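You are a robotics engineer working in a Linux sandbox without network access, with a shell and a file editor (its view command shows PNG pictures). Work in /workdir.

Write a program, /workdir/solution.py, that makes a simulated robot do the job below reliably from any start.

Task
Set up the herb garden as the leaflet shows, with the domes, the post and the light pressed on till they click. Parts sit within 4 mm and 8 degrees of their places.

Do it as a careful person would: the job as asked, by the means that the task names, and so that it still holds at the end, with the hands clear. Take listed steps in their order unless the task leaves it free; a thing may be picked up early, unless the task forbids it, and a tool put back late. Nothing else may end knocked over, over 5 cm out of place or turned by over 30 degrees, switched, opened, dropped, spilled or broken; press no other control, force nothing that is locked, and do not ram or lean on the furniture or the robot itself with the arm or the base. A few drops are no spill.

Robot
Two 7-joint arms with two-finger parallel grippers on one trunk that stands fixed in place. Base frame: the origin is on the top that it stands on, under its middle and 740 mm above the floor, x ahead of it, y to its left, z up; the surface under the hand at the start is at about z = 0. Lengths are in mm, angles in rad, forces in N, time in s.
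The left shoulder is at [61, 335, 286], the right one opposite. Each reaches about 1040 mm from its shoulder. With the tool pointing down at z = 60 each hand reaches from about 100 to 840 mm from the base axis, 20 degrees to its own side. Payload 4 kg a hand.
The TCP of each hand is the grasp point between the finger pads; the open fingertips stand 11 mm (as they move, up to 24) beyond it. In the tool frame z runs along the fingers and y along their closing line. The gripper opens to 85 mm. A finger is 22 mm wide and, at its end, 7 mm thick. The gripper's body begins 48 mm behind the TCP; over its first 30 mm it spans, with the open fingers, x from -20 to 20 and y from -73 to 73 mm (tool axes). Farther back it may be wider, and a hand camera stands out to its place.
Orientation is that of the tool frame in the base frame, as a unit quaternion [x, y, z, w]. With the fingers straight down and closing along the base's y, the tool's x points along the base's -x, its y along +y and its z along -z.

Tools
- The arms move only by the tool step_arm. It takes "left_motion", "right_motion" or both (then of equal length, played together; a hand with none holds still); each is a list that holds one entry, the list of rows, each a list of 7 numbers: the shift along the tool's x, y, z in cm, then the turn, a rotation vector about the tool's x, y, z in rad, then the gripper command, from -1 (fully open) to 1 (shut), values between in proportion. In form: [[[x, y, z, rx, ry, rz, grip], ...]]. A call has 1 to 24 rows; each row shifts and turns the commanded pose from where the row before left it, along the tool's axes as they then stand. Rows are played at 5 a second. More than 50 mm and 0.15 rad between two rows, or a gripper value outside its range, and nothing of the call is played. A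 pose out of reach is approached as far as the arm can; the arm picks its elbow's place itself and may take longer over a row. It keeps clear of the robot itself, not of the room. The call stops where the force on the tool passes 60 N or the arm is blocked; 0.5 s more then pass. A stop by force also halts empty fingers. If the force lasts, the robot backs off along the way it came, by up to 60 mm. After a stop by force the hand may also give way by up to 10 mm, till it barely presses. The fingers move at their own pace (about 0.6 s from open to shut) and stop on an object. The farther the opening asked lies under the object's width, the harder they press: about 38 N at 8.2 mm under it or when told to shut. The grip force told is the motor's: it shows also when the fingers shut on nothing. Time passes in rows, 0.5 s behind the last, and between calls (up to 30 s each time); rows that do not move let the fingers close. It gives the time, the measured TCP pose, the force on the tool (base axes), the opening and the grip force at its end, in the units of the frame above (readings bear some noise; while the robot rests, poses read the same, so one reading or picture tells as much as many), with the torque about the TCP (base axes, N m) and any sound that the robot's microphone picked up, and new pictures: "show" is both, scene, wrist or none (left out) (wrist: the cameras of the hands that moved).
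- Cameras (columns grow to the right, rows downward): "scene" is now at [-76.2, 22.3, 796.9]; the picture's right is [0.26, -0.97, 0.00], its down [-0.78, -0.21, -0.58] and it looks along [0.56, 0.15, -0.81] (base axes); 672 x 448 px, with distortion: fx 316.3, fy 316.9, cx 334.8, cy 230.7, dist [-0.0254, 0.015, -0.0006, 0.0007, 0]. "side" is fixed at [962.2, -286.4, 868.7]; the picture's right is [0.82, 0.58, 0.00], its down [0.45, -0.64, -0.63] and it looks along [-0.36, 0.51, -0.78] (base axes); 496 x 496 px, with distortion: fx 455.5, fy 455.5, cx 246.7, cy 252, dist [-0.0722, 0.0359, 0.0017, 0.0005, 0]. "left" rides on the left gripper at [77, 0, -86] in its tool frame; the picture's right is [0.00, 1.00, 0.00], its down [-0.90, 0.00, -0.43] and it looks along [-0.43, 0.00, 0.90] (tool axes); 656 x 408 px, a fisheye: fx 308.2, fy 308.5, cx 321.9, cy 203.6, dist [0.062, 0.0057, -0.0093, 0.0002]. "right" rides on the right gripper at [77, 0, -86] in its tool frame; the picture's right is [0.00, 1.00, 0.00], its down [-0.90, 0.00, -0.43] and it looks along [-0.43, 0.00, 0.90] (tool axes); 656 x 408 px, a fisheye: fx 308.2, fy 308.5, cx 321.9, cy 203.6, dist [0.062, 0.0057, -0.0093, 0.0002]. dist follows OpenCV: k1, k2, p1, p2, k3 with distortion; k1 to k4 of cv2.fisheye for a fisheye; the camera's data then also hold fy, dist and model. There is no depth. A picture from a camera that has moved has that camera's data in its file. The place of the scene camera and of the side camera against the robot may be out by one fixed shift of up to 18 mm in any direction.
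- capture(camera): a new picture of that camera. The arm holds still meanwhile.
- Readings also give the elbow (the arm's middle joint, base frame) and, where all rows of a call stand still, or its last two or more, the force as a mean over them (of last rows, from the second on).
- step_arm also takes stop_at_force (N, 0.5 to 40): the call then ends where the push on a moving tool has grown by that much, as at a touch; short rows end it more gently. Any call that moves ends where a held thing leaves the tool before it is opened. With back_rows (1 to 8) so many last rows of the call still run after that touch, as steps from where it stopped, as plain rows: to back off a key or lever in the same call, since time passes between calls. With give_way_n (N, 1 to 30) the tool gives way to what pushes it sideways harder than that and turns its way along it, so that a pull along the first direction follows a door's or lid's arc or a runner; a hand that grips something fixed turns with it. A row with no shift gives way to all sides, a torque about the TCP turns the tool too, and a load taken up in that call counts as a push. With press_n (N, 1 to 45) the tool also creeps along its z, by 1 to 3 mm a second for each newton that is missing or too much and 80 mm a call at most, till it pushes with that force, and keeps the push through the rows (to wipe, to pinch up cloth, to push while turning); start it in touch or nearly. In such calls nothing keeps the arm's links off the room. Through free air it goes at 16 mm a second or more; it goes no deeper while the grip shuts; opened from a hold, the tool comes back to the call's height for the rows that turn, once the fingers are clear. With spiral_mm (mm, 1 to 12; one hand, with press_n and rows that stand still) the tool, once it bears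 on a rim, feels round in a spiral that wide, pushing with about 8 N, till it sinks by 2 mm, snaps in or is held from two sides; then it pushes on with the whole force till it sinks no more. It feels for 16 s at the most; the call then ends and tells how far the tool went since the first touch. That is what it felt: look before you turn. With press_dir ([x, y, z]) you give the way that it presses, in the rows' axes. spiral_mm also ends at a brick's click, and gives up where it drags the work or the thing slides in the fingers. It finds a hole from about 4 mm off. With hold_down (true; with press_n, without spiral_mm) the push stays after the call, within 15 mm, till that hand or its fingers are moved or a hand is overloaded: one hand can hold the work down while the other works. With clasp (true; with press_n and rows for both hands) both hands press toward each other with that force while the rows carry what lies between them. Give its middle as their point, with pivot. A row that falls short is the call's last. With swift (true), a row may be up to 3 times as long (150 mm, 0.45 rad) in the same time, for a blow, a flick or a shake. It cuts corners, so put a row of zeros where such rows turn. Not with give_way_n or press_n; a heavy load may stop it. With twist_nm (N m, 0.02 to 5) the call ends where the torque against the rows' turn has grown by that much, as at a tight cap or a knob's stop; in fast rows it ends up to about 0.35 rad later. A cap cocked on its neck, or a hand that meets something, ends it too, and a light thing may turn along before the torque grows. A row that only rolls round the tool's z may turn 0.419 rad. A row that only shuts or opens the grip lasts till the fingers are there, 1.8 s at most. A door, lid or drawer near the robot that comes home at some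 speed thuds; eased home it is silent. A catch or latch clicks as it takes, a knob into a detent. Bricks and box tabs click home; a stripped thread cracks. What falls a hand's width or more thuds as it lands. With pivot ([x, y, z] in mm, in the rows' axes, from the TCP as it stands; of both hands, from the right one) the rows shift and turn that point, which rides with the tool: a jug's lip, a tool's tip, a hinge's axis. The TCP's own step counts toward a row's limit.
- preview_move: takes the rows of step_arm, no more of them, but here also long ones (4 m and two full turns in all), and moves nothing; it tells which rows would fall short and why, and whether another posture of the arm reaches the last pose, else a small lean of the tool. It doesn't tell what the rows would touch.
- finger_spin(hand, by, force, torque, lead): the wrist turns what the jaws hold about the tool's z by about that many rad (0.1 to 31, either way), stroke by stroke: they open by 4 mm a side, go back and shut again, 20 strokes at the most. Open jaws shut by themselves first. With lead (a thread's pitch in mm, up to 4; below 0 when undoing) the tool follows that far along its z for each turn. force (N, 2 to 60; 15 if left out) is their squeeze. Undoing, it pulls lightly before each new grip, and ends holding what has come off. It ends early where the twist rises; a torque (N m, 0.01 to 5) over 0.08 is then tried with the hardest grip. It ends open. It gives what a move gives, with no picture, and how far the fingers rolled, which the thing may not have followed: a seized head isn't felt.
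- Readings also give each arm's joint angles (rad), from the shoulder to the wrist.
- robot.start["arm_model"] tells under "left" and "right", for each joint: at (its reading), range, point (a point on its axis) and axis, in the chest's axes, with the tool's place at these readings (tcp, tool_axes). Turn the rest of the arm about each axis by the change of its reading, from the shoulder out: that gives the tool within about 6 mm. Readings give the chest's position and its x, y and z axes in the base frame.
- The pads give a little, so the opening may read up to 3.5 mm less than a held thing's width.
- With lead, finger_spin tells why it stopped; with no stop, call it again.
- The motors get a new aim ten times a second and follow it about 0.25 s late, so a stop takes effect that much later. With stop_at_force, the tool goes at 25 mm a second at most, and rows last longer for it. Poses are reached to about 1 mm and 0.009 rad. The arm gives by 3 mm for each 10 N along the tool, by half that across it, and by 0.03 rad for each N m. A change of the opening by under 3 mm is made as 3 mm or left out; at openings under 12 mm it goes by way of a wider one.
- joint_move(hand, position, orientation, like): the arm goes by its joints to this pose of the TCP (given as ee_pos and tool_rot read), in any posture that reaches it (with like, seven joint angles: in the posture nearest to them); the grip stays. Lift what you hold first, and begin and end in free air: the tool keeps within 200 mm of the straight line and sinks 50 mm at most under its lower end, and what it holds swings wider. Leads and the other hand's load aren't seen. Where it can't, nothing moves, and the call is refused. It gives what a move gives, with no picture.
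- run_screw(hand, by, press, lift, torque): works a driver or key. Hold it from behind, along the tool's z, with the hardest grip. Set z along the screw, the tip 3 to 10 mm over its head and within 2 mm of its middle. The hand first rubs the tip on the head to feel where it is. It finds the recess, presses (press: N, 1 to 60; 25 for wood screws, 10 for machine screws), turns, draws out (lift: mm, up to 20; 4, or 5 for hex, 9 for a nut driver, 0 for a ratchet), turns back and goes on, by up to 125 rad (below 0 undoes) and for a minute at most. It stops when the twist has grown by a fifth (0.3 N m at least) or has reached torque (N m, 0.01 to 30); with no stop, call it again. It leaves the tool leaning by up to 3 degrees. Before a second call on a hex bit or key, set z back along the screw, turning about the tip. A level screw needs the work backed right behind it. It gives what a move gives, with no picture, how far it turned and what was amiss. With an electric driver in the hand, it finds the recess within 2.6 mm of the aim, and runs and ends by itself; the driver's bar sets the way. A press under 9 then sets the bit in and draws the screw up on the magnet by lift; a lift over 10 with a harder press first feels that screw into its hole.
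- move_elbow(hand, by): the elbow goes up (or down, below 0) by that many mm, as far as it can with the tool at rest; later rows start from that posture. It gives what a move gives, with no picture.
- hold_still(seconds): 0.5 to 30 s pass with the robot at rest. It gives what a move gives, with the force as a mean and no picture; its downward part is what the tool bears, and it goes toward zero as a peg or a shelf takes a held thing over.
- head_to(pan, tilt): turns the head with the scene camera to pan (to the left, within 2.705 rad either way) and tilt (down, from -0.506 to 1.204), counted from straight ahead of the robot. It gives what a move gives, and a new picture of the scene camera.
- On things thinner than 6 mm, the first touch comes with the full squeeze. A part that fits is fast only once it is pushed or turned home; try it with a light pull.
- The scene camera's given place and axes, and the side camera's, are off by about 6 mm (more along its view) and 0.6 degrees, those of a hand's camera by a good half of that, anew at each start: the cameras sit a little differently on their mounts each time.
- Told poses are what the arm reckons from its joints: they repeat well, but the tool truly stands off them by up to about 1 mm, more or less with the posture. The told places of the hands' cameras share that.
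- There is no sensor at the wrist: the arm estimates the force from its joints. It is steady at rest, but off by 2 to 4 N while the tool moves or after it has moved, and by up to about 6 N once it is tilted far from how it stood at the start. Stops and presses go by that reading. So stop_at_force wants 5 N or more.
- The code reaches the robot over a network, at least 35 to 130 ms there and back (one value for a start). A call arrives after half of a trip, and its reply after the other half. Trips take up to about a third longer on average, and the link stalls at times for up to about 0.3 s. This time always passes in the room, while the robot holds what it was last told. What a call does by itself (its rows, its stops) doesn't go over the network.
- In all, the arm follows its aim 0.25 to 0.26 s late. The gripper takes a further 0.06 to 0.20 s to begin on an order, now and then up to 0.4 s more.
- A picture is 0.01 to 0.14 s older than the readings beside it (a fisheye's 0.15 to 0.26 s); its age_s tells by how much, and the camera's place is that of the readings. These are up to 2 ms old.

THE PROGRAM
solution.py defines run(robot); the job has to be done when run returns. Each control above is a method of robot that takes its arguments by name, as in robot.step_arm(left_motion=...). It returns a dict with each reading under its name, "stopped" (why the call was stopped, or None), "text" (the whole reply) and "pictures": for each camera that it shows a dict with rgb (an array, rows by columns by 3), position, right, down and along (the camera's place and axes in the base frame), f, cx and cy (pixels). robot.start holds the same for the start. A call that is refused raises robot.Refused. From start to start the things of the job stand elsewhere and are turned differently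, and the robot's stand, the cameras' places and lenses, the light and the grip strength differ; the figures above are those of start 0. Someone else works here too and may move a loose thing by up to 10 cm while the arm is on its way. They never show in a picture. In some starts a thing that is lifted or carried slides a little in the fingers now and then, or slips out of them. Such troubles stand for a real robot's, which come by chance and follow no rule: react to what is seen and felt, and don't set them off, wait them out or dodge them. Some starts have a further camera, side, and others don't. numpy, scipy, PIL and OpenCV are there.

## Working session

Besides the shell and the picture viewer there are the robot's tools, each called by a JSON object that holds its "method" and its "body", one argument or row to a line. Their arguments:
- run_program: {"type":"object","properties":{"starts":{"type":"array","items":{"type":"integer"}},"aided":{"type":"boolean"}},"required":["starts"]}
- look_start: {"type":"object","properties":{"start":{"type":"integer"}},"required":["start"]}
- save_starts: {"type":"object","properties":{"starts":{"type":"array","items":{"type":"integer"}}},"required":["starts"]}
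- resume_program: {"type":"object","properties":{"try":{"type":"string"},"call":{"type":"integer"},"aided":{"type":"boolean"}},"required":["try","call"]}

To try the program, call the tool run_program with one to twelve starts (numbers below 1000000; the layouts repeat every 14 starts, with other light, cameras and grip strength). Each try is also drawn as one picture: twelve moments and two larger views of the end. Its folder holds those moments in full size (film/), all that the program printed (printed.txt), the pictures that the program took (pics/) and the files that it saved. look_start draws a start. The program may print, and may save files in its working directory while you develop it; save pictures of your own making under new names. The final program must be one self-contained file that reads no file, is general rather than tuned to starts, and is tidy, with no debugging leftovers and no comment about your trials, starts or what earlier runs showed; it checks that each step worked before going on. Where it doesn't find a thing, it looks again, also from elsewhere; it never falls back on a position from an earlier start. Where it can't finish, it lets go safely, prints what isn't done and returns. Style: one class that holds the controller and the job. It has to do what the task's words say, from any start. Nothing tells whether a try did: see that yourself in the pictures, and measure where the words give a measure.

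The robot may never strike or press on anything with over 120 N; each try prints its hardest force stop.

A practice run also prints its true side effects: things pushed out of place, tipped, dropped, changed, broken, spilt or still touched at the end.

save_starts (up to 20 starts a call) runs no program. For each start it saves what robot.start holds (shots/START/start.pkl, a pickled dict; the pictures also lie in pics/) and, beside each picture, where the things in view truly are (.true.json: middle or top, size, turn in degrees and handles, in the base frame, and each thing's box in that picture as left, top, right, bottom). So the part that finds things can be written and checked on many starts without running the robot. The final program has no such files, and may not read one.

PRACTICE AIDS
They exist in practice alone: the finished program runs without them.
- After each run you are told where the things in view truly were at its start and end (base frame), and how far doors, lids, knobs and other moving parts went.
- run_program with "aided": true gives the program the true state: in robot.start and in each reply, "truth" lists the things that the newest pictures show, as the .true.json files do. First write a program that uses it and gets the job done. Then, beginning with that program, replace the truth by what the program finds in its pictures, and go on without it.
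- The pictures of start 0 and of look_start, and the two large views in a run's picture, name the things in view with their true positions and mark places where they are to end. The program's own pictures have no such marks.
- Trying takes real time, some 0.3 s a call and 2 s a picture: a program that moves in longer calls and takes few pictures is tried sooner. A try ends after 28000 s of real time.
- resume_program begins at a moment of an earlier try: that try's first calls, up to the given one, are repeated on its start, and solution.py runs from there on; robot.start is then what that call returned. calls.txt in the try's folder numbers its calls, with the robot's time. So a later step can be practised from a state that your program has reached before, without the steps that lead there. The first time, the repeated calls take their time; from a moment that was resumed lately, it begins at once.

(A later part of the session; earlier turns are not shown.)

View /workdir/v/a.png

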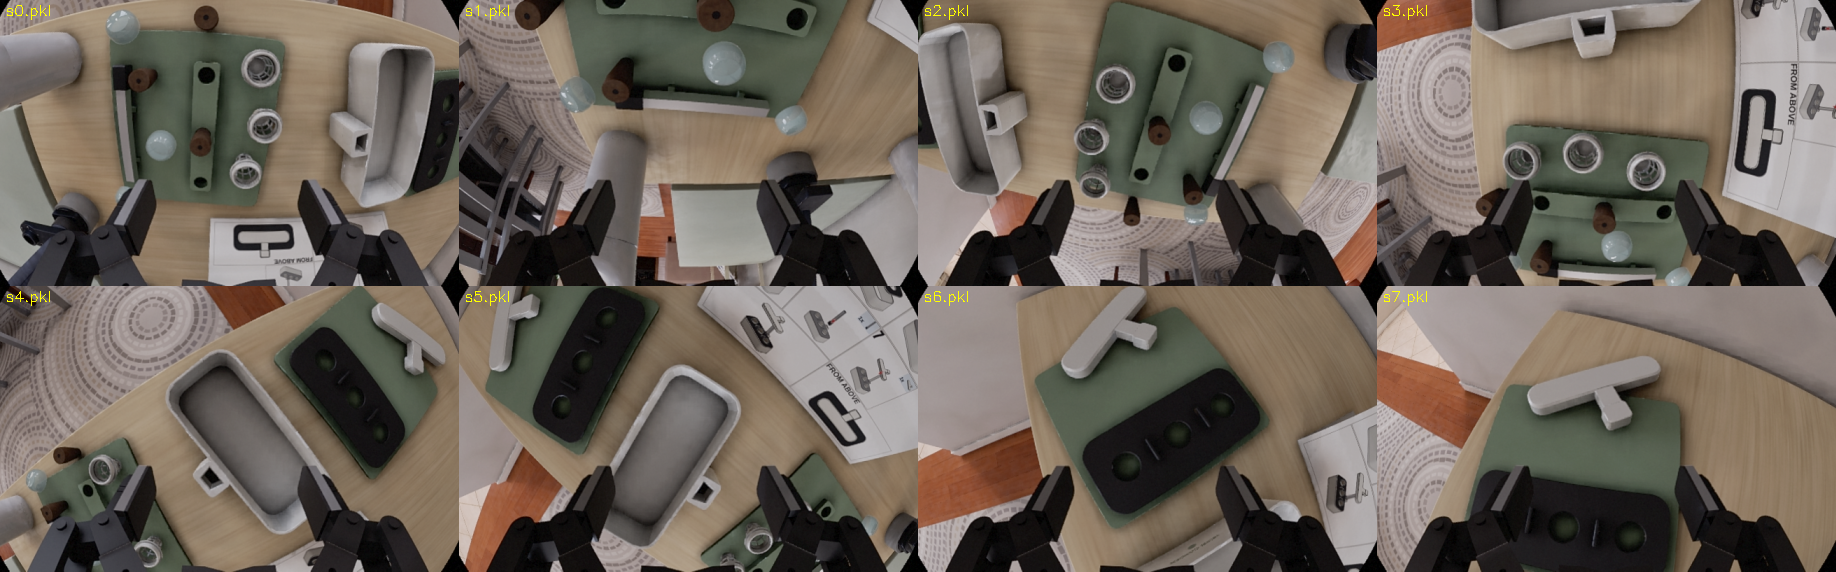

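```bash
cd /workdir; ls dev dev/src runs; wc -l dev/src/*; cat dev/src/a_head.py dev/src/b2_lens.py
```

```text
dev:
ba.py
ba2.py
base.py
e1.py
e2.py
e3.py
e4.py
e5.py
e6.py
kit.py
m1.py
m2.py
m3.py
meas.py
mont.py
mount0.npy
mount3.npy
mv.py
src
t1.py
t2.py
t3.py
t4.py
t5.py
truthkit.py
x1.py
x2.py
x3.py
xbase.py
xtail.py

dev/src:
a_head.py
b2_lens.py
b_shapes.py
c_arm.py
d1_look.py
e_plan.py

runs:
002_start0
003_start0
004_start0
005_start0
006_start3
007_start3
008_start14
008_start15
008_start16
008_start17
008_start18
008_start19
008_start20
009_start21
009_start22
009_start23
009_start24
009_start25
009_start26
009_start27
010_start9
011_start8
012_start8
013_start8
014_start8
015_start28
015_start29
015_start30
015_start31
015_start32
015_start33
015_start34
015_start35
015_start39
015_start40
015_start41
  180 dev/src/a_head.py
   68 dev/src/b2_lens.py
   90 dev/src/b_shapes.py
  242 dev/src/c_arm.py
   62 dev/src/d1_look.py
  127 dev/src/e_plan.py
  769 total
"""Sets up the herb garden with the left arm and the camera on its hand.

Lengths are in mm and poses are 4 x 4 matrices in the base frame. Every thing has a model made of convex
solids. The models are fitted to the pictures, before and after each grip, and the same solids keep the
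hand clear of whatever it isn't meant to touch.
"""
import time
from types import SimpleNamespace as Record

import cv2
import numpy as np
from scipy.ndimage import gaussian_filter1d
from scipy.spatial.transform import Rotation


# ---------------------------------------------------------------- geometry

def unit(v):
    return v / np.maximum(np.linalg.norm(v, axis=-1, keepdims=True), 1e-9)


def shift(x=0.0, y=0.0, z=0.0):
    offset = np.stack(np.broadcast_arrays(x, y, z), -1)
    out = np.tile(np.eye(4), offset.shape[:-1] + (1, 1))
    out[..., :3, 3] = offset
    return out


def motion(offset, rotvec):
    """Poses from offsets and rotation vectors."""
    rotvec = np.asarray(rotvec, float)
    out = np.tile(np.eye(4), rotvec.shape[:-1] + (1, 1))
    out[..., :3, :3] = Rotation.from_rotvec(rotvec.reshape(-1, 3)).as_matrix().reshape(rotvec.shape + (3,))
    out[..., :3, 3] = offset
    return out


def turn(axis, degrees):
    return motion(0.0, np.radians(degrees)[..., None] * np.eye(3)["xyz".index(axis)])


def rotvec(pose):
    return Rotation.from_matrix(pose[..., :3, :3].reshape(-1, 3, 3)).as_rotvec().reshape(pose.shape[:-2] + (3,))


def inverse(pose):
    return np.linalg.inv(pose)


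def apply(pose, points):
    return np.asarray(points, float) @ np.swapaxes(pose[..., :3, :3], -1, -2) + pose[..., None, :3, 3]


def apart(a, b):
    """The distance in mm and the angle in degrees between poses."""
    between = inverse(a) @ b
    return np.linalg.norm(between[..., :3, 3], axis=-1), np.degrees(np.linalg.norm(rotvec(between), axis=-1))


def between(a, b, shares):
    """Poses on the straight way from a to b."""
    shares = np.asarray(shares, float)[:, None]
    step = inverse(a) @ b
    return a @ motion(shares * step[:3, 3], shares * rotvec(step))


def lean(pose):
    """The angle of a pose's z axis from the vertical, in degrees."""
    return np.degrees(np.arccos(np.clip(pose[..., 2, 2], -1, 1)))


def pointing(x, y, z, heading, tilt=0.0):
    """A tool pose: fingers down, camera toward the heading, then tilted that way."""
    return shift(x, y, z) @ turn("z", heading) @ turn("y", -np.asarray(tilt)) @ turn("x", 180)


# ---------------------------------------------------------------- solids

def outline(half_x, half_y, radius, z, x=0.0, y=0.0):
    """A level rectangle with rounded corners, anticlockwise."""
    steps = 8 if radius else 1
    angle = (np.arange(4 * steps) + 0.5) * np.pi / 2 / steps
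    way = np.c_[np.cos(angle), np.sin(angle)]
    points = np.sign(way) * [half_x - radius, half_y - radius] + way * radius / np.cos(angle[0]) + [x, y]
    return np.c_[points, np.full(len(points), float(z))]


def circle(radius, z, x=0.0):
    return outline(radius, radius, radius, z, x)


def trapezium(near_half, far_half, half_y, z, y=0.0):
    return np.array([[far_half, y + half_y, z], [-far_half, y + half_y, z],
                     [-near_half, y - half_y, z], [near_half, y - half_y, z]], float)


def edge_points(starts, ends, first, second, spacing):
    """Points along edges, each with its edge's direction, its share of the length and both faces' normals."""
    length = np.linalg.norm(ends - starts, axis=1)
    pieces = np.ceil(length / spacing).astype(int)
    edge = np.repeat(np.arange(len(starts)), pieces)
    share = (np.arange(len(edge)) - np.repeat(np.cumsum(pieces) - pieces, pieces) + 0.5) / pieces[edge]
    along = (ends - starts)[edge]
    return Record(points=starts[edge] + share[:, None] * along, along=along / pieces[edge, None],
                  first=first[edge], second=second[edge])


def solid(*rings, colour=None, spacing=6.0):
    """The convex body through level outlines with equally many corners, given from the bottom up."""
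    corner = np.array(rings)
    after = np.roll(corner, -1, 1)
    side = unit(np.cross(after[:-1] - corner[:-1] + after[1:] - corner[1:], corner[1:] - corner[:-1]))
    up = np.tile([0.0, 0.0, 1.0], (1, corner.shape[1], 1))
    faces = np.concatenate([-up, side, up])
    edges = edge_points(*(np.concatenate([level.reshape(-1, 3), rising.reshape(-1, 3)]) for level, rising in
                          ((corner, corner[:-1]), (after, corner[1:]), (faces[:-1], np.roll(side, 1, 1)),
                           (faces[1:], side))), spacing)
    normals = np.vstack([-up[0, 0], side.reshape(-1, 3), up[0, 0]])
    corners = corner.reshape(-1, 3)
    return Record(corners=corners, normals=normals, offsets=(corners @ normals.T).max(0), edges=edges, colour=colour,
                  low=corners.min(0), high=corners.max(0))


def box(half_x, half_y, z0, z1, radius=0.0, x=0.0, y=0.0, **options):
    return solid(outline(half_x, half_y, radius, z0, x, y), outline(half_x, half_y, radius, z1, x, y), **options)


def lathe(*profile, **options):
    return solid(*(circle(radius, z) for radius, z in profile), **options)


def opening_rim(ring):
    """The edge of an opening in a top face."""
    up = np.tile([0.0, 0.0, 1.0], (len(ring), 1))
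    return edge_points(ring, np.roll(ring, -1, 0), up, up, 5.0)


def distance(body, points, limit):
    """A lower bound of the points' distances from a solid, up to the limit."""
    out = np.full(points.shape[:-1], float(limit))
    near = np.all((points > body.low - limit) & (points < body.high + limit), -1)
    if near.any():
        inner = points[near]
        planes = (inner @ body.normals.T - body.offsets).max(1)
        beyond = np.linalg.norm(np.maximum(np.maximum(body.low - inner, inner - body.high), 0), axis=1)
        out[near] = np.minimum(np.where(planes > 0, np.maximum(planes, beyond), planes), limit)
    return out


def thinned(points, spacing):
    return points[np.unique(np.round(points / spacing), axis=0, return_index=True)[1]]


def skin(solids, spacing):
    """Points that cover the corners and edges of solids."""
    return thinned(np.vstack([body.corners for body in solids] + [body.edges.points for body in solids]), spacing)


def fingertip(opening):
    """How far the fingertips stand beyond the TCP."""
    return np.sqrt(57.15 ** 2 - (opening / 2 - 4.93) ** 2) - 32.05


def finger_solids(opening):
    inner, tip, out = opening / 2, fingertip(opening), []
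    for side in (1, -1):
        def ring(half_x, y0, y1, z):
            return outline(half_x, (y1 - y0) / 2, 0, z, y=side * (y0 + y1) / 2)
        out += [solid(ring(11, inner, inner + 12, tip - 37), ring(11, inner, inner + 7.5, tip), spacing=5.0),
                solid(ring(20, inner - 3, inner + 32, tip - 58), ring(20, inner - 3, inner + 32, tip - 45),
                      ring(14, inner, inner + 20, tip - 35), spacing=9.0),
                solid(ring(20, 5, 69, -92), ring(20, inner - 3, inner + 32, tip - 58), spacing=12.0)]
    return out


PALM = [box(20, 30, -78, -50, spacing=8.0), box(36, 43, -100, -78, spacing=14.0),
        box(22, 22, -119, -75, x=83, spacing=11.0), box(14, 22, -130, -88, x=-51, spacing=11.0),
        box(45, 45, -175, -140, x=40, spacing=15.0), box(25, 16, -140, -105, x=60, spacing=15.0),
        lathe(*((46, z) for z in (-175, -150, -125, -100)))]
PALM_POINTS = np.vstack([skin(PALM[:-1], 5.0), PALM[-1].corners[::2]])


# ---------------------------------------------------------------- pictures

def to_pixels(lens, local):
    """The fisheye's pixels for points in the camera's frame."""
    off_axis = np.hypot(local[..., 0], local[..., 1])
    angle = np.minimum(np.arctan2(off_axis, local[..., 2]), 1.5)
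    scale = angle * np.polyval(lens.curve, angle * angle) / np.maximum(off_axis, 1e-9)
    return lens.centre + lens.focal * scale[..., None] * local[..., :2]


def to_rays(lens, pixels):
    flat = (pixels - lens.centre) / lens.focal
    angle = bent = np.linalg.norm(flat, axis=-1, keepdims=True)
    for _ in range(6):
        angle = bent / np.polyval(lens.curve, angle * angle)
    return np.concatenate([unit(flat) * np.sin(angle), np.cos(angle)], -1)


def project(view, points):
    return to_pixels(view.lens, (points - view.camera[:3, 3]) @ view.camera[:3, :3])


def sample(image, pixels):
    """An image's values between its pixels; zero outside it."""
    flat = pixels.reshape(-1, 2).astype(np.float32)
    padded = np.zeros((len(flat) // 1024 + 1, 1024, 2), np.float32)
    padded.reshape(-1, 2)[:len(flat)] = flat
    values = cv2.remap(image, padded, None, cv2.INTER_LINEAR)
    return values.reshape(-1, *image.shape[2:])[:len(flat)].reshape(pixels.shape[:-1] + image.shape[2:])


def shadow(view, solids, pose, grow=0):
    """The pixels that solids cover."""
    mask = np.zeros(view.image.shape[:2], np.uint8)
    for body in solids:
        points = apply(pose, np.vstack([body.corners, body.edges.points]))
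        ahead = unit(points - view.camera[:3, 3]) @ view.camera[:3, 2] > 0.2
        if ahead.sum() > 2:
            cv2.fillConvexPoly(mask, cv2.convexHull(np.round(project(view, points[ahead])).astype(np.int32)), 1)
    return cv2.dilate(mask, np.ones((2 * grow + 1,) * 2, np.uint8)) if grow else mask


def blocked(eye, points, solids, pose):
    """Whether solids stand between the eye and the points."""
    back = inverse(pose)
    eye, points = apply(back, [eye])[0], apply(back, points)
    way = points - eye
    length = np.linalg.norm(way, axis=1)
    out = np.zeros(len(points), bool)
    for body in solids:
        middle = (body.low + body.high) / 2 - eye
        near = np.flatnonzero(np.linalg.norm(np.cross(way, middle), axis=1) / length
                              < np.linalg.norm(body.high - body.low) / 2)
        slope = way[near] @ body.normals.T
        with np.errstate(divide="ignore", invalid="ignore"):
            crossing = (body.offsets - 0.3 - body.normals @ eye) / slope
        enter = np.where(slope <= 0, crossing, 0).max(1, initial=0)
        leave = np.where(slope > 0, crossing, 1).min(1, initial=1)
        out[near] |= (enter < leave) & (enter < 1 - 0.5 / length[near])
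    return out


def ground(view, pixels, height):
    """Where the rays of pixels meet a level plane."""
    rays = to_rays(view.lens, pixels) @ view.camera[:3, :3].T
    return view.camera[:3, 3] + rays * ((height - view.camera[2, 3]) / np.minimum(rays[..., 2], -0.02))[..., None]
```

```bash
cd /workdir; cat dev/src/b_shapes.py dev/src/d1_look.py
```

```text
# ---------------------------------------------------------------- the things

BOARD_TOP = 10.0
SOCKET_Y = 73.5
HOLES = (-86.0, 0.0, 86.0)
RIB_X = 43.0


def kind(name, solids, rims=(), **more):
    corners = np.vstack([body.corners for body in solids])
    middle = (corners.min(0) + corners.max(0)) / 2
    return Record(name=name, solids=solids, rims=list(rims), corners=corners, middle=middle,
                  radius=np.linalg.norm(corners - middle, axis=1).max(), skin=skin(solids, 7.0), **more)


TANK = kind("tank", [box(135, 58, 0, 78, 28, colour="white"), box(21.5, 16, 0, 78, y=74, colour="white")],
            [opening_rim(outline(132, 55, 25, 78)), opening_rim(trapezium(15.5, 11.5, 10, 78, SOCKET_Y))], round=False)
DECK = kind("deck", [box(135, 58, 6, 10, 28, colour="black"), box(130, 53, 0, 6, 24, colour="black"),
                     box(2.5, 17, 10, 23, x=RIB_X), box(2.5, 17, 10, 23, x=-RIB_X)],
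            [opening_rim(circle(20, 10, x)) for x in HOLES], round=False)
BASKET = kind("basket", [lathe((12, 0), (18.5, 39)), lathe((24.5, 39), (24.5, 43), colour="white"),
                         lathe((21.7, 43), (21.7, 52), colour="white")], [opening_rim(circle(17.5, 52))], round=True)
PLUG = kind("plug", [lathe((9, 0), (14.4, 40), (14.4, 56), colour="brown")], round=True)
DOME = kind("dome", [lathe((24.2, 0), (24.2, 9), (22.5, 16.5), (18.5, 22.5), (12, 26.8), (4, 29), colour="blue")],
            round=True)
POST = kind("post", [solid(trapezium(14, 10, 9, 0), trapezium(14, 10, 9, 34), colour="black"),
                     solid(trapezium(12, 8, 7, 34), trapezium(12, 8, 7, 200), colour="white")], round=False)
LIGHT = kind("light", [box(115, 27, 0, 18, 26.9, colour="white"), box(15, 17, 0, 15, y=42, colour="white"),
                       box(19, 15, 0, 22, y=SOCKET_Y, colour="white")], round=False)
PARTS_BOARD = kind("parts board", [box(130, 150, 0, BOARD_TOP, 10, colour="green"),
                                   box(18, 115, BOARD_TOP, 24, x=-22),
                                   box(16, 3, BOARD_TOP, 26, x=104, y=60), box(16, 3, BOARD_TOP, 26, x=104, y=-20)],
                   round=False)
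FAR_BOARD = kind("far board", [box(140, 150, 0, BOARD_TOP, 10, colour="green")], round=False)

# Room that the left hand leaves to the leaflet, to its own arm's foot and to the head's mast.
KEEP_OUT = kind("keep-out", [solid(outline(320, 125, 0, 0, 580, -100), outline(320, 35, 0, 280, 580, -200)),
                             box(50, 50, 0, 340, 50, x=60, y=332), box(60, 60, 0, 900, 60, x=-25)], round=False)


def grip_family(point, headings, pitches, width, depth, squeeze, play, cost=0.0, fits=True, aside=0.0):
    """Grips that close on a point of a thing, `depth` behind the fingertips.

    The jaws come `play` wider than the thing and shut to `squeeze` under its width. With `aside`, a pitched
    finger meets the point that much nearer to its lower corner. `fits` tells whether they serve to fit the thing.
    """
    return [Record(tool=pointing(*point, heading, pitch) @ shift(x=aside * np.sign(pitch), z=depth - fingertip(width)),
                   width=width, wide=min(width + play, 85.0), shut=max(width - squeeze, 0.0),
                   cost=cost + abs(pitch) / 12, fits=fits) for heading in headings for pitch in pitches]


def both_ways(*angles):
    return [sign * angle for angle in angles for sign in (1, -1)]


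def low_grips(x, y, headings, pitches, width, floor, **options):
    """Grips on a low thing whose fingers end just over the floor, however they are pitched."""
    return [grip for pitch in pitches for grip in
            grip_family((x, y, floor + 11 * abs(np.sin(np.radians(pitch)))), headings, [pitch], width, 0.0, **options)]


AROUND = range(0, 360, 15)
DECK.grips = [grip for x in (RIB_X, -RIB_X) for grip in
              low_grips(x, 0, (90, 270), [0] + both_ways(8, 16, 24), 5.0, 12.0, squeeze=5, play=26)]
BASKET.grips = (grip_family((0, 0, 48.5), AROUND, [0, 10, -10], 43.5, 4.0, 5, 22)
                + grip_family((0, 0, 48.5), AROUND, both_ways(20, 30, 40, 50, 60, 70, 80), 49.0, 9.0, 6, 18, 1.0))
PLUG.grips = grip_family((0, 0, 49), AROUND, [0] + both_ways(10, 20, 30, 40, 50, 60, 70, 80), 29.0, 6.5, 5, 20)
DOME.grips = (grip_family((0, 0, 2.5), AROUND, [0], 48.0, 0.0, 9, 18)
              + grip_family((0, 0, 4.0), AROUND, both_ways(10), 48.0, 0.0, 9, 18, 1.0)
              + [grip for pitch in (20, 30, 40) for grip in
                 grip_family((0, 0, 2 + 5 * np.sin(np.radians(pitch))), AROUND, both_ways(pitch), 48.0, 0.0, 9, 18,
                             pitch / 10, aside=6.0)])
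POST.grips = (grip_family((0, 0, 188), (0, 180), [0] + both_ways(10, 20, 30), 14.0, 14.0, 14, 26)
              + [grip for z in (105, 135, 185) for grip in
                 grip_family((0, 0, z), (90, 270), both_ways(70, 80, 90), 24.0, 9.5, 24, 24, fits=False)])
LIGHT.grips = (low_grips(0, SOCKET_Y, (90, 270), [0] + both_ways(10, 20, 30), 38.0, 4.0, squeeze=38, play=24)
               + [grip for skew in (0, 12, -12, 24, -24) for x, y, heading, width in
                  ((0, SOCKET_Y, 90, 38.0), (0, 46, 90, 30.0), (42, 0, 0, 54.0), (-42, 0, 0, 54.0),
                   (70, 0, 0, 54.0), (-70, 0, 0, 54.0))
                  for grip in low_grips(x, y, (heading + skew, heading + skew + 180), (0, 25, 40, 50, 56, 61), width,
                                        2.5, squeeze=width, play=26 + abs(skew), fits=False,
                                        cost=abs(skew) / 3 + np.hypot(x, y - 10) / 20)])

# How far above its seat each part starts, and the height on the part of what surrounds the seat.
DECK.lead, BASKET.lead, PLUG.lead, DOME.lead, POST.lead, LIGHT.lead = 30, 55, 65, 28, 55, 32
DECK.ledge, BASKET.ledge, PLUG.ledge, DOME.ledge, POST.ledge, LIGHT.ledge = 0, 39, 49, -1, 0, 0
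APPROACH = 55.0
LIFT = 45.0

    # ------------------------------------------------------------ taking pictures

    def make_view(self, picture, tool, width):
        told = motion(picture["position"], rotvec(np.c_[picture["right"], picture["down"], picture["along"]]))
        lens = Record(centre=np.array([picture["cx"], picture["cy"]]), focal=np.array([picture["f"], picture["fy"]]),
                      curve=np.r_[picture["dist"][::-1], 1.0])
        view = Record(told=told, lens=lens, tool=tool, width=width, number=len(self.views),
                      image=cv2.GaussianBlur(picture["rgb"].astype(np.float32), (0, 0), 0.6))
        self.place_camera(view, 3 if self.calibrated else 12)
        return view

    def place_camera(self, view, grow):
        """Sets a view's camera by the mount, and marks the pixels that neither fingers nor the lens's rim hide."""
        view.camera = view.told @ self.mount
        rows, columns = view.image.shape[:2]
        across, down = np.meshgrid(np.arange(columns), np.arange(rows))
        inside = (np.hypot(across - view.lens.centre[0], down - view.lens.centre[1]) < 0.525 * columns) & (
            down < 0.94 * rows)
        view.clear = (inside & (shadow(view, finger_solids(view.width), view.tool, grow) == 0)).astype(np.float32)

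    def calibrate(self):
        """Finds how the camera truly sits on the hand, from specks that several pictures show."""
        sift = cv2.SIFT_create(contrastThreshold=0.012, enable_precise_upscale=True)
        rays, features = [], []
        for view in self.views:
            grey = cv2.cvtColor(view.image, cv2.COLOR_RGB2GRAY)
            specks, described = sift.detectAndCompute(np.clip(grey * 120 / grey.mean(), 0, 255).astype(np.uint8),
                                                      view.clear.astype(np.uint8))
            small = np.array([speck.size < 8 for speck in specks])
            rays.append(to_rays(view.lens, np.array([speck.pt for speck in specks])[small]))
            features.append(described[small])
        pairs = []
        for a, b in zip(*np.triu_indices(len(self.views), 1)):
            if apart(self.views[a].told, self.views[b].told)[0] > 25:
                pairs += [(a, b, rays[a][best.queryIdx], rays[b][best.trainIdx]) for best, second in
                          cv2.BFMatcher().knnMatch(features[a], features[b], k=2)
                          if best.distance < 0.7 * second.distance]
        first, second, first_rays, second_rays = map(np.array, zip(*pairs))
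        told = np.array([view.told for view in self.views])

        def misses(error):
            cameras = told @ motion(error[:3], np.radians(error[3:]))
            one = np.einsum("nab,nb->na", cameras[first, :3, :3], first_rays)
            other = np.einsum("nab,nb->na", cameras[second, :3, :3], second_rays)
            base = unit(cameras[first, :3, 3] - cameras[second, :3, 3])
            across = np.cross(base, one)
            spread = np.hypot(np.linalg.norm(across, axis=1), np.linalg.norm(np.cross(base, other), axis=1))
            return 308 * (across * other).sum(1) / (spread + 0.02)

        error = np.zeros(6)
        for scale in (6, 4, 2, 1, 0.6, 0.4, 0.4, 0.4):
            miss = misses(error)
            slopes = np.stack([(misses(error + step) - miss) / 1e-3 for step in 1e-3 * np.eye(6)], 1)
            weighted = slopes.T / (1 + (miss / scale) ** 2) ** 2 / scale ** 2
            prior = np.diag(1 / np.array([3, 3, 3, 0.4, 0.4, 0.4]) ** 2) * 3
            error -= np.linalg.solve(weighted @ slopes + prior, weighted @ miss + prior @ error)
        self.mount = motion(error[:3], np.radians(error[3:]))
        self.calibrated = True
        for view in self.views:
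            self.place_camera(view, 3)
        return error, np.sqrt(np.diag(np.linalg.inv(weighted @ slopes + prior))), (np.abs(miss) < 0.6).sum(), len(miss)
```

```bash
cd /workdir; cat dev/src/c_arm.py dev/src/e_plan.py
```

```text
class Setback(Exception):
    """A step didn't go as planned; the job looks again and goes on from what it finds."""


class HerbGarden:
    """The arm's controller, what the hand camera tells about the table, and the job."""

    def __init__(self, robot):
        self.robot = robot
        self.reply = robot.start
        self.opening = 85.0
        self.heard = ""
        self.things = []
        self.held = None
        self.views = []
        self.grip_lists = {}
        self.mount = np.eye(4)
        self.calibrated = False
        self.read_arm_model(robot.start)

    # ------------------------------------------------------------ kinematics

    def read_arm_model(self, start):
        model = start["arm_model"]["left"]
        chest = np.eye(4)
        chest[:3] = np.c_[np.transpose(start["chest axes"]), start["chest position"]]
        self.limits = np.array(model["range"], float).T
        self.joint_points = apply(chest, model["point"])
        self.joint_axes = unit(np.array(model["axis"]) @ chest[:3, :3].T)
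        self.joint_readings = np.array(model["at"], float)
        self.model_tool = chest @ motion(model["tcp"], rotvec(np.transpose(model["tool_axes"])))
        tool, points, axes = self.forward(np.zeros((1, 7)))
        self.shoulder, self.straight_tool = points[0, 1], tool[0, :3, :3]
        self.links = np.diff([points[0, 1, 2], points[0, 3, 2], points[0, 5, 2], tool[0, 2, 3]])
        self.senses = np.sign(axes[0, :, 1] + axes[0, :, 2])

    def forward(self, joints):
        """The tool's poses, and a point on each joint's axis with that axis, for rows of joint angles."""
        steps = motion(0.0, (joints - self.joint_readings)[..., None] * self.joint_axes)
        steps[..., :3, 3] = self.joint_points - np.einsum("njab,jb->nja", steps[..., :3, :3], self.joint_points)
        for joint in range(1, 7):
            steps[:, joint] = steps[:, joint - 1] @ steps[:, joint]
        points = np.einsum("njab,jb->nja", steps[..., :3, :3], self.joint_points) + steps[..., :3, 3]
        return steps[:, 6] @ self.model_tool, points, np.einsum("njab,jb->nja", steps[..., :3, :3], self.joint_axes)

    def elbow_up(self, tools):
        """Rough joint angles for tool poses, with the elbow straight above the line to the wrist."""
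        upper, fore, hand = self.links
        way = tools[:, :3, 3] - hand * tools[:, :3, 2] - self.shoulder
        span = np.clip(np.linalg.norm(way, axis=1), 1.01 * abs(upper - fore), upper + fore - 1)
        heading = np.arctan2(way[:, 1], way[:, 0])
        pitch = (np.arctan2(np.hypot(way[:, 0], way[:, 1]), way[:, 2])
                 - np.arccos((upper ** 2 + span ** 2 - fore ** 2) / (2 * upper * span)))
        bend = np.arccos((span ** 2 - upper ** 2 - fore ** 2) / (2 * upper * fore))
        forearm = (turn("z", np.degrees(heading)) @ turn("y", np.degrees(pitch + bend)))[:, :3, :3]
        wrist = np.swapaxes(forearm, 1, 2) @ tools[:, :3, :3] @ self.straight_tool.T
        sense = np.where(wrist[:, 0, 2] < -0.5 * np.abs(wrist[:, 1, 2]), -1.0, 1.0)
        return self.senses * np.c_[heading, pitch, 0 * pitch, bend,
                                   np.arctan2(sense * wrist[:, 1, 2], sense * wrist[:, 0, 2]),
                                   sense * np.arccos(np.clip(wrist[:, 2, 2], -1, 1)),
                                   np.arctan2(sense * wrist[:, 2, 1], -sense * wrist[:, 2, 0])]

    def solve(self, tools, joints=None, rounds=6):
        """Joint angles as near to the tool poses as the arm gets, and how far off they leave it."""
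        joints = self.elbow_up(tools) if joints is None else np.broadcast_to(joints, (len(tools), 7))
        for attempt in range(rounds + 1):
            joints = np.clip(joints, self.limits[0] + 0.03, self.limits[1] - 0.03)
            reached, points, axes = self.forward(joints)
            error = np.c_[(tools - reached)[:, :3, 3] / 300, rotvec(tools @ inverse(reached))]
            if attempt == rounds:
                return joints, 300 * np.linalg.norm(error, axis=1)
            jacobian = np.concatenate([np.cross(axes, reached[:, None, :3, 3] - points) / 300, axes], 2)
            normal = np.swapaxes(jacobian, 1, 2) @ jacobian + 3e-3 * np.eye(6)
            step = (jacobian @ np.linalg.solve(normal, error[..., None]))[..., 0]
            joints = joints + step / np.maximum(1, np.abs(step).max(1, keepdims=True) / 0.3)

    def strain(self, joints, miss):
        """A cost for postures near a limit, a stretched arm or a straight wrist; infinite out of reach."""
        room = np.minimum(joints - self.limits[0], self.limits[1] - joints) - [0, 0, 0, 0, 0, 0, 0.15]
        cost = 40 * np.maximum(0.35 - room, 0).sum(1) + 20 * np.maximum(0.3 - np.abs(joints[:, 5]), 0)
        cost += 3 * np.maximum(np.abs(joints[:, 4]) - 1.2, 0)
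        return np.where((miss < 1.5) & (room.min(1) > 0.06), cost, np.inf)

    # ------------------------------------------------------------ keeping clear

    def gaps(self, tools, points, things, limit=30.0):
        """For each tool pose, the least distance from points that ride on the tool to the things."""
        least = np.full(len(tools), limit)
        for thing in things:
            local = inverse(thing.pose) @ tools
            middle = apply(inverse(local), [thing.kind.middle])[:, 0]
            outside = np.maximum(np.maximum(points.min(0) - middle, middle - points.max(0)), 0)
            near = np.linalg.norm(outside, axis=1) < thing.kind.radius + limit
            if near.any():
                placed = apply(local[near], points).astype(np.float32)
                for body in thing.kind.solids:
                    least[near] = np.minimum(least[near], distance(body, placed, limit).min(1))
        return least

    def obstacles(self, *but):
        things = [thing for thing in self.things if thing.pose is not None and thing is not self.held
                  and not any(thing is other for other in but)]
        return things + [Record(kind=KEEP_OUT, pose=np.eye(4))]

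    def hand_points(self, opening):
        return np.vstack([skin(finger_solids(opening), 3.0), PALM_POINTS])

    def room(self, tools, points, things):
        """The least distance from points that ride on the tool to the things and the table."""
        height = (tools[:, 2, :3] @ points.T).min(1) + tools[:, 2, 3]
        return np.minimum(height, self.gaps(tools, points, things))

    def arm_room(self, joints, things):
        """The least distance from the forearm and the wrist to the things and the table."""
        tools, points, _ = self.forward(joints)
        flange = apply(tools, [[0, 0, -190]])[:, 0]
        shares = np.linspace(0, 1, 6)[:, None, None]
        spine = np.concatenate([points[:, 3] + shares * (points[:, 5] - points[:, 3]),
                                points[:, 5] + shares[1::2] * (flange - points[:, 5])])
        least = np.minimum(spine[..., 2], 80.0)
        for thing in things:
            local = apply(inverse(thing.pose), spine.reshape(-1, 3)).reshape(spine.shape)
            for body in thing.kind.solids:
                least = np.minimum(least, distance(body, local, 80.0))
        return least.min(0) - 50

    # ------------------------------------------------------------ moving

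    def tool(self, hand="left"):
        return motion(self.reply[hand + "_ee_pos"], Rotation.from_quat(self.reply[hand + "_tool_rot"]).as_rotvec())

    def joints(self):
        return np.array(self.reply["left_joint angles"], float)

    def width(self):
        return self.reply["left_gripper_width"]

    def force(self):
        return np.array(self.reply["left_contact_force"], float)

    def play(self, poses, hand="left", **options):
        """Plays one row to each pose in turn; returns why the arm stopped short, or None."""
        grip = float(np.clip(1 - 2 * self.opening / 85, -1, 1)) if hand == "left" else -1.0
        for first in range(0, len(poses), 22):
            chain = self.densified(np.concatenate([[self.tool(hand)], poses[first:first + 22]]))
            steps = inverse(chain[:-1]) @ chain[1:]
            rows = np.c_[steps[:, :3, 3] / 10, rotvec(steps), np.full(len(steps), grip)].tolist()
            for row in range(0, len(rows), 24):
                self.reply = self.robot.step_arm(**{hand + "_motion": [rows[row:row + 24]]}, **options)
                self.heard += "".join(line for line in self.reply["text"].splitlines() if line.startswith("heard"))
                if self.reply["stopped"]:
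                    return self.reply["stopped"]
        return None

    @staticmethod
    def densified(chain):
        """The chain of poses with every step short enough for a row."""
        length, angle = apart(chain[:-1], chain[1:])
        pieces = np.ceil(np.maximum(np.maximum(length / 49, angle / 8.4), 1e-6)).astype(int)
        return np.concatenate([chain[:1]] + [between(a, b, np.arange(1, n + 1) / n)
                                             for a, b, n in zip(chain[:-1], chain[1:], pieces)])

    def line(self, goal, step=25.0, hand="left", **options):
        start = self.tool(hand)
        length, angle = apart(start, goal)
        count = max(1, int(np.ceil(max(length / step, angle / 5))))
        return self.play(between(start, goal, np.arange(1, count + 1) / count), hand, **options)

    def settle(self, goal):
        """Goes the last little way to a pose in free air, making up for what the arm falls short by."""
        for _ in range(3):
            length, angle = apart(self.tool(), goal)
            if length < 0.4 and angle < 0.25:
                return
            self.expect_free(self.line(goal, 12.0))
        if apart(self.tool(), goal)[0] > 2.5:
            raise Setback("the arm doesn't get to its pose")

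    def set_jaws(self, opening):
        self.opening = opening
        self.play([self.tool()] * 2)

    @staticmethod
    def expect_free(stopped):
        if stopped:
            raise Setback(stopped)

    def route(self, goal, goal_joints):
        """Tool poses that lead to the goal over everything on the table, as low as leaves good room."""
        start, start_joints = self.tool(), self.joints()
        points = self.hand_points(max(self.opening, self.width()))
        if self.held:
            points = np.vstack([points, apply(self.held.in_hand, self.held.kind.skin)])
        things = self.obstacles()
        share = np.linspace(0, 1, 41)[:, None]
        progress = np.clip((share - 0.1) / 0.8, 0, 1)
        seeds = start_joints + progress * (goal_joints - start_joints)
        swung = self.forward(seeds)[0]
        level = swung.copy()
        level[:, :3, 3] = start[:3, 3] + progress * (goal - start)[:3, 3]
        at_ends = self.room(np.array([start, goal]), points, things) - 0.5
        from_ends = np.minimum(share, 1 - share)[:, 0]
        wanted = np.minimum(np.where(share[:, 0] < 0.5, *at_ends) + 80 * from_ends, 22)
        best = None
        for rise in (0, 20, 45, 80, 130, 200, 280):
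            for base in (level, swung):
                height = max(start[2, 3], goal[2, 3]) + rise - base[:, 2, 3] if rise else 0 * from_ends
                ramp = np.sin(np.pi / 2 * np.minimum(from_ends / 0.25, 1))
                joints, _ = self.solve(shift(z=height * ramp) @ base, seeds, 8)
                tools = self.forward(joints)[0]
                lack = np.maximum(wanted - np.minimum(self.room(tools, points, things),
                                                      self.arm_room(joints, things)), 0).max()
                if np.abs(np.diff(joints, axis=0)).max() < 0.45 and (best is None or lack < best[0] - 1):
                    best = lack, joints, tools
            if best and best[0] < 1:
                break
        if best is None or best[0] > 12:
            raise Setback("no clear way for the arm")
        _, joints, tools = best
        tools[0], tools[-1] = start, goal
        length, angle = apart(tools[:-1], tools[1:])
        pace = np.max([length / 40, angle / 7, np.abs(np.diff(joints, axis=0)).max(1) / 0.11], 0) + 1e-6
        clock = np.r_[0, np.cumsum(pace * np.interp(from_ends[1:], [0, 0.12], [2.0, 1.0]))]
        count = int(np.ceil(clock[-1]))
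        index = np.minimum(np.interp(np.arange(1, count + 1) / count * clock[-1], clock, np.arange(41)), 40 - 1e-9)
        return np.array([between(tools[int(i)], tools[int(i) + 1], [i % 1])[0] for i in index])

    def travel(self, goal):
        joints, miss = self.solve(goal[None])
        if miss[0] > 3:
            raise Setback("a pose is out of reach")
        self.expect_free(self.play(self.route(goal, joints[0])))
        length, angle = apart(self.tool(), goal)
        if length > 15 or angle > 4:
            raise Setback("the arm fell short of its pose")

    def park_right_hand(self):
        start = self.tool("right")
        self.line(shift(z=430 - start[2, 3]) @ start, 40.0, "right")
        self.line(shift(*(np.array([450, -260, 430]) - start[:3, 3])) @ start, 45.0, "right")

    # ------------------------------------------------------------ choosing grips

    def usable_grips(self, part):
        """The grips of a kind of part whose open fingers come in without touching the part itself."""
        if part.name not in self.grip_lists:
            itself = [Record(kind=part, pose=np.eye(4))]
            wide = np.array([grip.wide for grip in part.grips])
            tools = np.array([grip.tool for grip in part.grips])
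            gap = np.zeros(len(tools))
            for opening in np.unique(wide):
                chosen, points = wide == opening, self.hand_points(opening)
                gap[chosen] = np.min([self.gaps(tools[chosen] @ shift(z=-back), points, itself, 3.0)
                                      for back in (0, 15, 35)], 0)
            self.grip_lists[part.name] = [grip for grip, room in zip(part.grips, gap) if room > 1.0]
        return self.grip_lists[part.name]

    def reach_cost(self, tools, lift):
        """What it costs the arm to come to the tool poses along the fingers and from above."""
        joints, miss = self.solve(tools)
        cost = self.strain(joints, miss)
        alive = np.isfinite(cost)
        for other in (tools @ shift(z=-APPROACH), shift(z=lift) @ tools):
            if alive.any():
                cost[alive] = np.maximum(cost[alive], self.strain(*self.solve(other[alive], joints[alive])))
        return cost, joints

    def rate(self, thing, tools, grips, lift, releasing=False):
        """What it costs to have the hand on the thing at the tool poses; infinite where it can't be."""
        openings = np.array([min(grip.width + 12, grip.wide) if releasing else grip.wide for grip in grips])
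        sizes = np.c_[openings, [grip.width for grip in grips]]
        _, first, same = np.unique(np.c_[np.round(tools[:, :3].reshape(-1, 12), 2) + 0.0, sizes], axis=0,
                                   return_index=True, return_inverse=True)
        tools, sizes = tools[first], sizes[first]
        cost, joints = self.reach_cost(tools, lift)
        things = self.obstacles(thing)
        for opening, width in np.unique(sizes, axis=0):
            alive = np.flatnonzero(np.isfinite(cost) & (sizes == [opening, width]).all(1))
            wide, shut = self.hand_points(opening), self.hand_points(width)
            for points, way, least in ((wide, lambda at: at, 0.7), (shut, lambda at: at, 0.7),
                                       (wide, lambda at: shift(z=8) @ at, 2.0),
                                       (wide, lambda at: at @ shift(z=-25), 2.0),
                                       (wide, lambda at: at @ shift(z=-APPROACH), 4.0),
                                       (shut, lambda at: shift(z=lift / 2) @ at, 2.0),
                                       (shut, lambda at: shift(z=lift) @ at, 4.0)):
                if len(alive):
                    room = self.room(way(tools[alive]), points, things)
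                    cost[alive] += np.where(room < least, np.inf, (least > 1) * 0.7 * np.maximum(9 - room, 0))
                    alive = alive[room >= least]
        alive = np.isfinite(cost)
        if alive.any():
            cost[alive] += np.where(self.arm_room(joints[alive], things[:-1]) < 8, np.inf, 0)
        return cost[same.ravel()]

    def release_height(self, grip, pose, floor):
        """How far above the pose a thing must be let go for the fingers to stay over the floor."""
        lowest = apply(pose @ grip.tool, skin(finger_solids(grip.width)[::3], 3.0))[..., 2].min(-1)
        return np.maximum(floor + 2 - lowest, 0)

    def fitting_costs(self, thing, grips, seats):
        """For each grip, the cost of fitting the thing with it and the best of the seat's equal poses."""
        floor = seats[0][2, 3] + thing.kind.ledge
        tools = np.concatenate([shift(z=self.release_height(grip, seats[0], floor)) @ seats @ grip.tool
                                for grip in grips])
        cost = self.rate(thing, tools, [grip for grip in grips for _ in seats], thing.kind.lead, True)
        cost = cost.reshape(len(grips), -1) + 0.5 * np.abs(self.elbow_up(tools)[:, 6]).reshape(len(grips), -1)
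        return cost.min(1), cost.argmin(1)

    def picking_costs(self, thing, pose, grips):
        tools = pose @ np.array([grip.tool for grip in grips])
        return (self.rate(thing, tools, grips, LIFT) + [grip.cost for grip in grips]
                + 0.5 * np.abs(self.elbow_up(tools)[:, 6]) + lean(tools @ turn("x", 180)) / 25)

    def plan(self, thing, seats):
        """A grip, and either the seat that it leads to or a spot where the thing can be gripped anew."""
        grips = self.usable_grips(thing.kind)
        costs = self.picking_costs(thing, thing.pose, grips)
        takes = [(cost, grip) for cost, grip in zip(costs, grips) if np.isfinite(cost)]
        if not takes:
            raise Setback("no grip reaches the " + thing.kind.name)
        direct = [(cost, grip) for cost, grip in takes if grip.fits]
        if direct:
            fitting, which = self.fitting_costs(thing, [grip for _, grip in direct], seats)
            total = fitting + [cost for cost, _ in direct]
            best = total.argmin()
            if np.isfinite(total[best]):
                return Record(grip=direct[best][1], seat=which[best], spot=None, cost=total[best])
        takes.sort(key=lambda take: take[0])
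        return self.plan_spot(thing, seats, takes[:6])

    def plan_spot(self, thing, seats, takes):
        """The best spot to stand the thing on with one of the grips, so that another one can fit it."""
        finishing = [grip for grip in self.usable_grips(thing.kind) if grip.fits]
        fitting, _ = self.fitting_costs(thing, finishing, seats)
        finishing = [finishing[i] for i in np.argsort(fitting)[:6] if np.isfinite(fitting[i])]
        if not finishing:
            raise Setback("no grip reaches the seat of the " + thing.kind.name)
        spots, spot_costs = self.free_spots(thing)
        pairs = [(spot, take) for take in range(len(takes)) for spot in range(len(spots))]
        tools = np.concatenate([spots @ grip.tool for _, grip in takes])
        joints = self.elbow_up(tools)
        rough = (self.strain(joints, apart(self.forward(joints)[0], tools)[0] / 10) + np.abs(joints[:, 6])
                 + np.concatenate([spot_costs + cost for cost, _ in takes]))
        order = np.argsort(rough)[:np.isfinite(rough).sum()]
        for first in range(0, min(len(order), 1500), 100):
            batch = order[first:first + 100]
            cost = rough[batch] + self.rate(thing, tools[batch], [takes[pairs[i][1]][1] for i in batch], LIFT, True)
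            for index in np.argsort(cost)[:min(np.isfinite(cost).sum(), 12)]:
                spot, take = pairs[batch[index]]
                if self.picking_costs(thing, spots[spot], finishing).min() < 14:
                    return Record(grip=takes[take][1], seat=None, spot=spots[spot], cost=cost[index])
        raise Setback("no spot to set the " + thing.kind.name + " down")

    def free_spots(self, thing):
        """Upright poses on bare table or board with room around them, and a cost for each."""
        x, y, heading = (grid.ravel() for grid in np.meshgrid(np.arange(200, 900, 25), np.arange(-120, 340, 25),
                                                              np.arange(0, 360, 20)))
        spots = shift(x, y, 0) @ turn("z", heading)
        foot = thinned(thing.kind.skin[thing.kind.skin[:, 2] < 1], 20.0)
        rim = np.vstack([foot + 10 * unit(foot - foot.mean(0)), foot])
        height = self.bare_height(apply(spots, rim))
        level = height[:, np.abs(rim[:, 0]) < 50].min(1) >= height.max(1)
        spots = shift(z=height[level].max(1)) @ spots[level]
        room = self.gaps(shift(z=40) @ spots, thinned(thing.kind.skin, 15.0), self.obstacles(thing), 40.0)
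        room = np.minimum(room, 4 * self.gaps(shift(z=9) @ spots, rim, self.obstacles(thing), 10.0))
        way = sum(np.linalg.norm(spots[:, :2, 3] - other.pose[:2, 3], axis=1) for other in (thing, self.tank))
        return spots[room > 20], (way / 100 + (40 - room) / 4)[room > 20]
```

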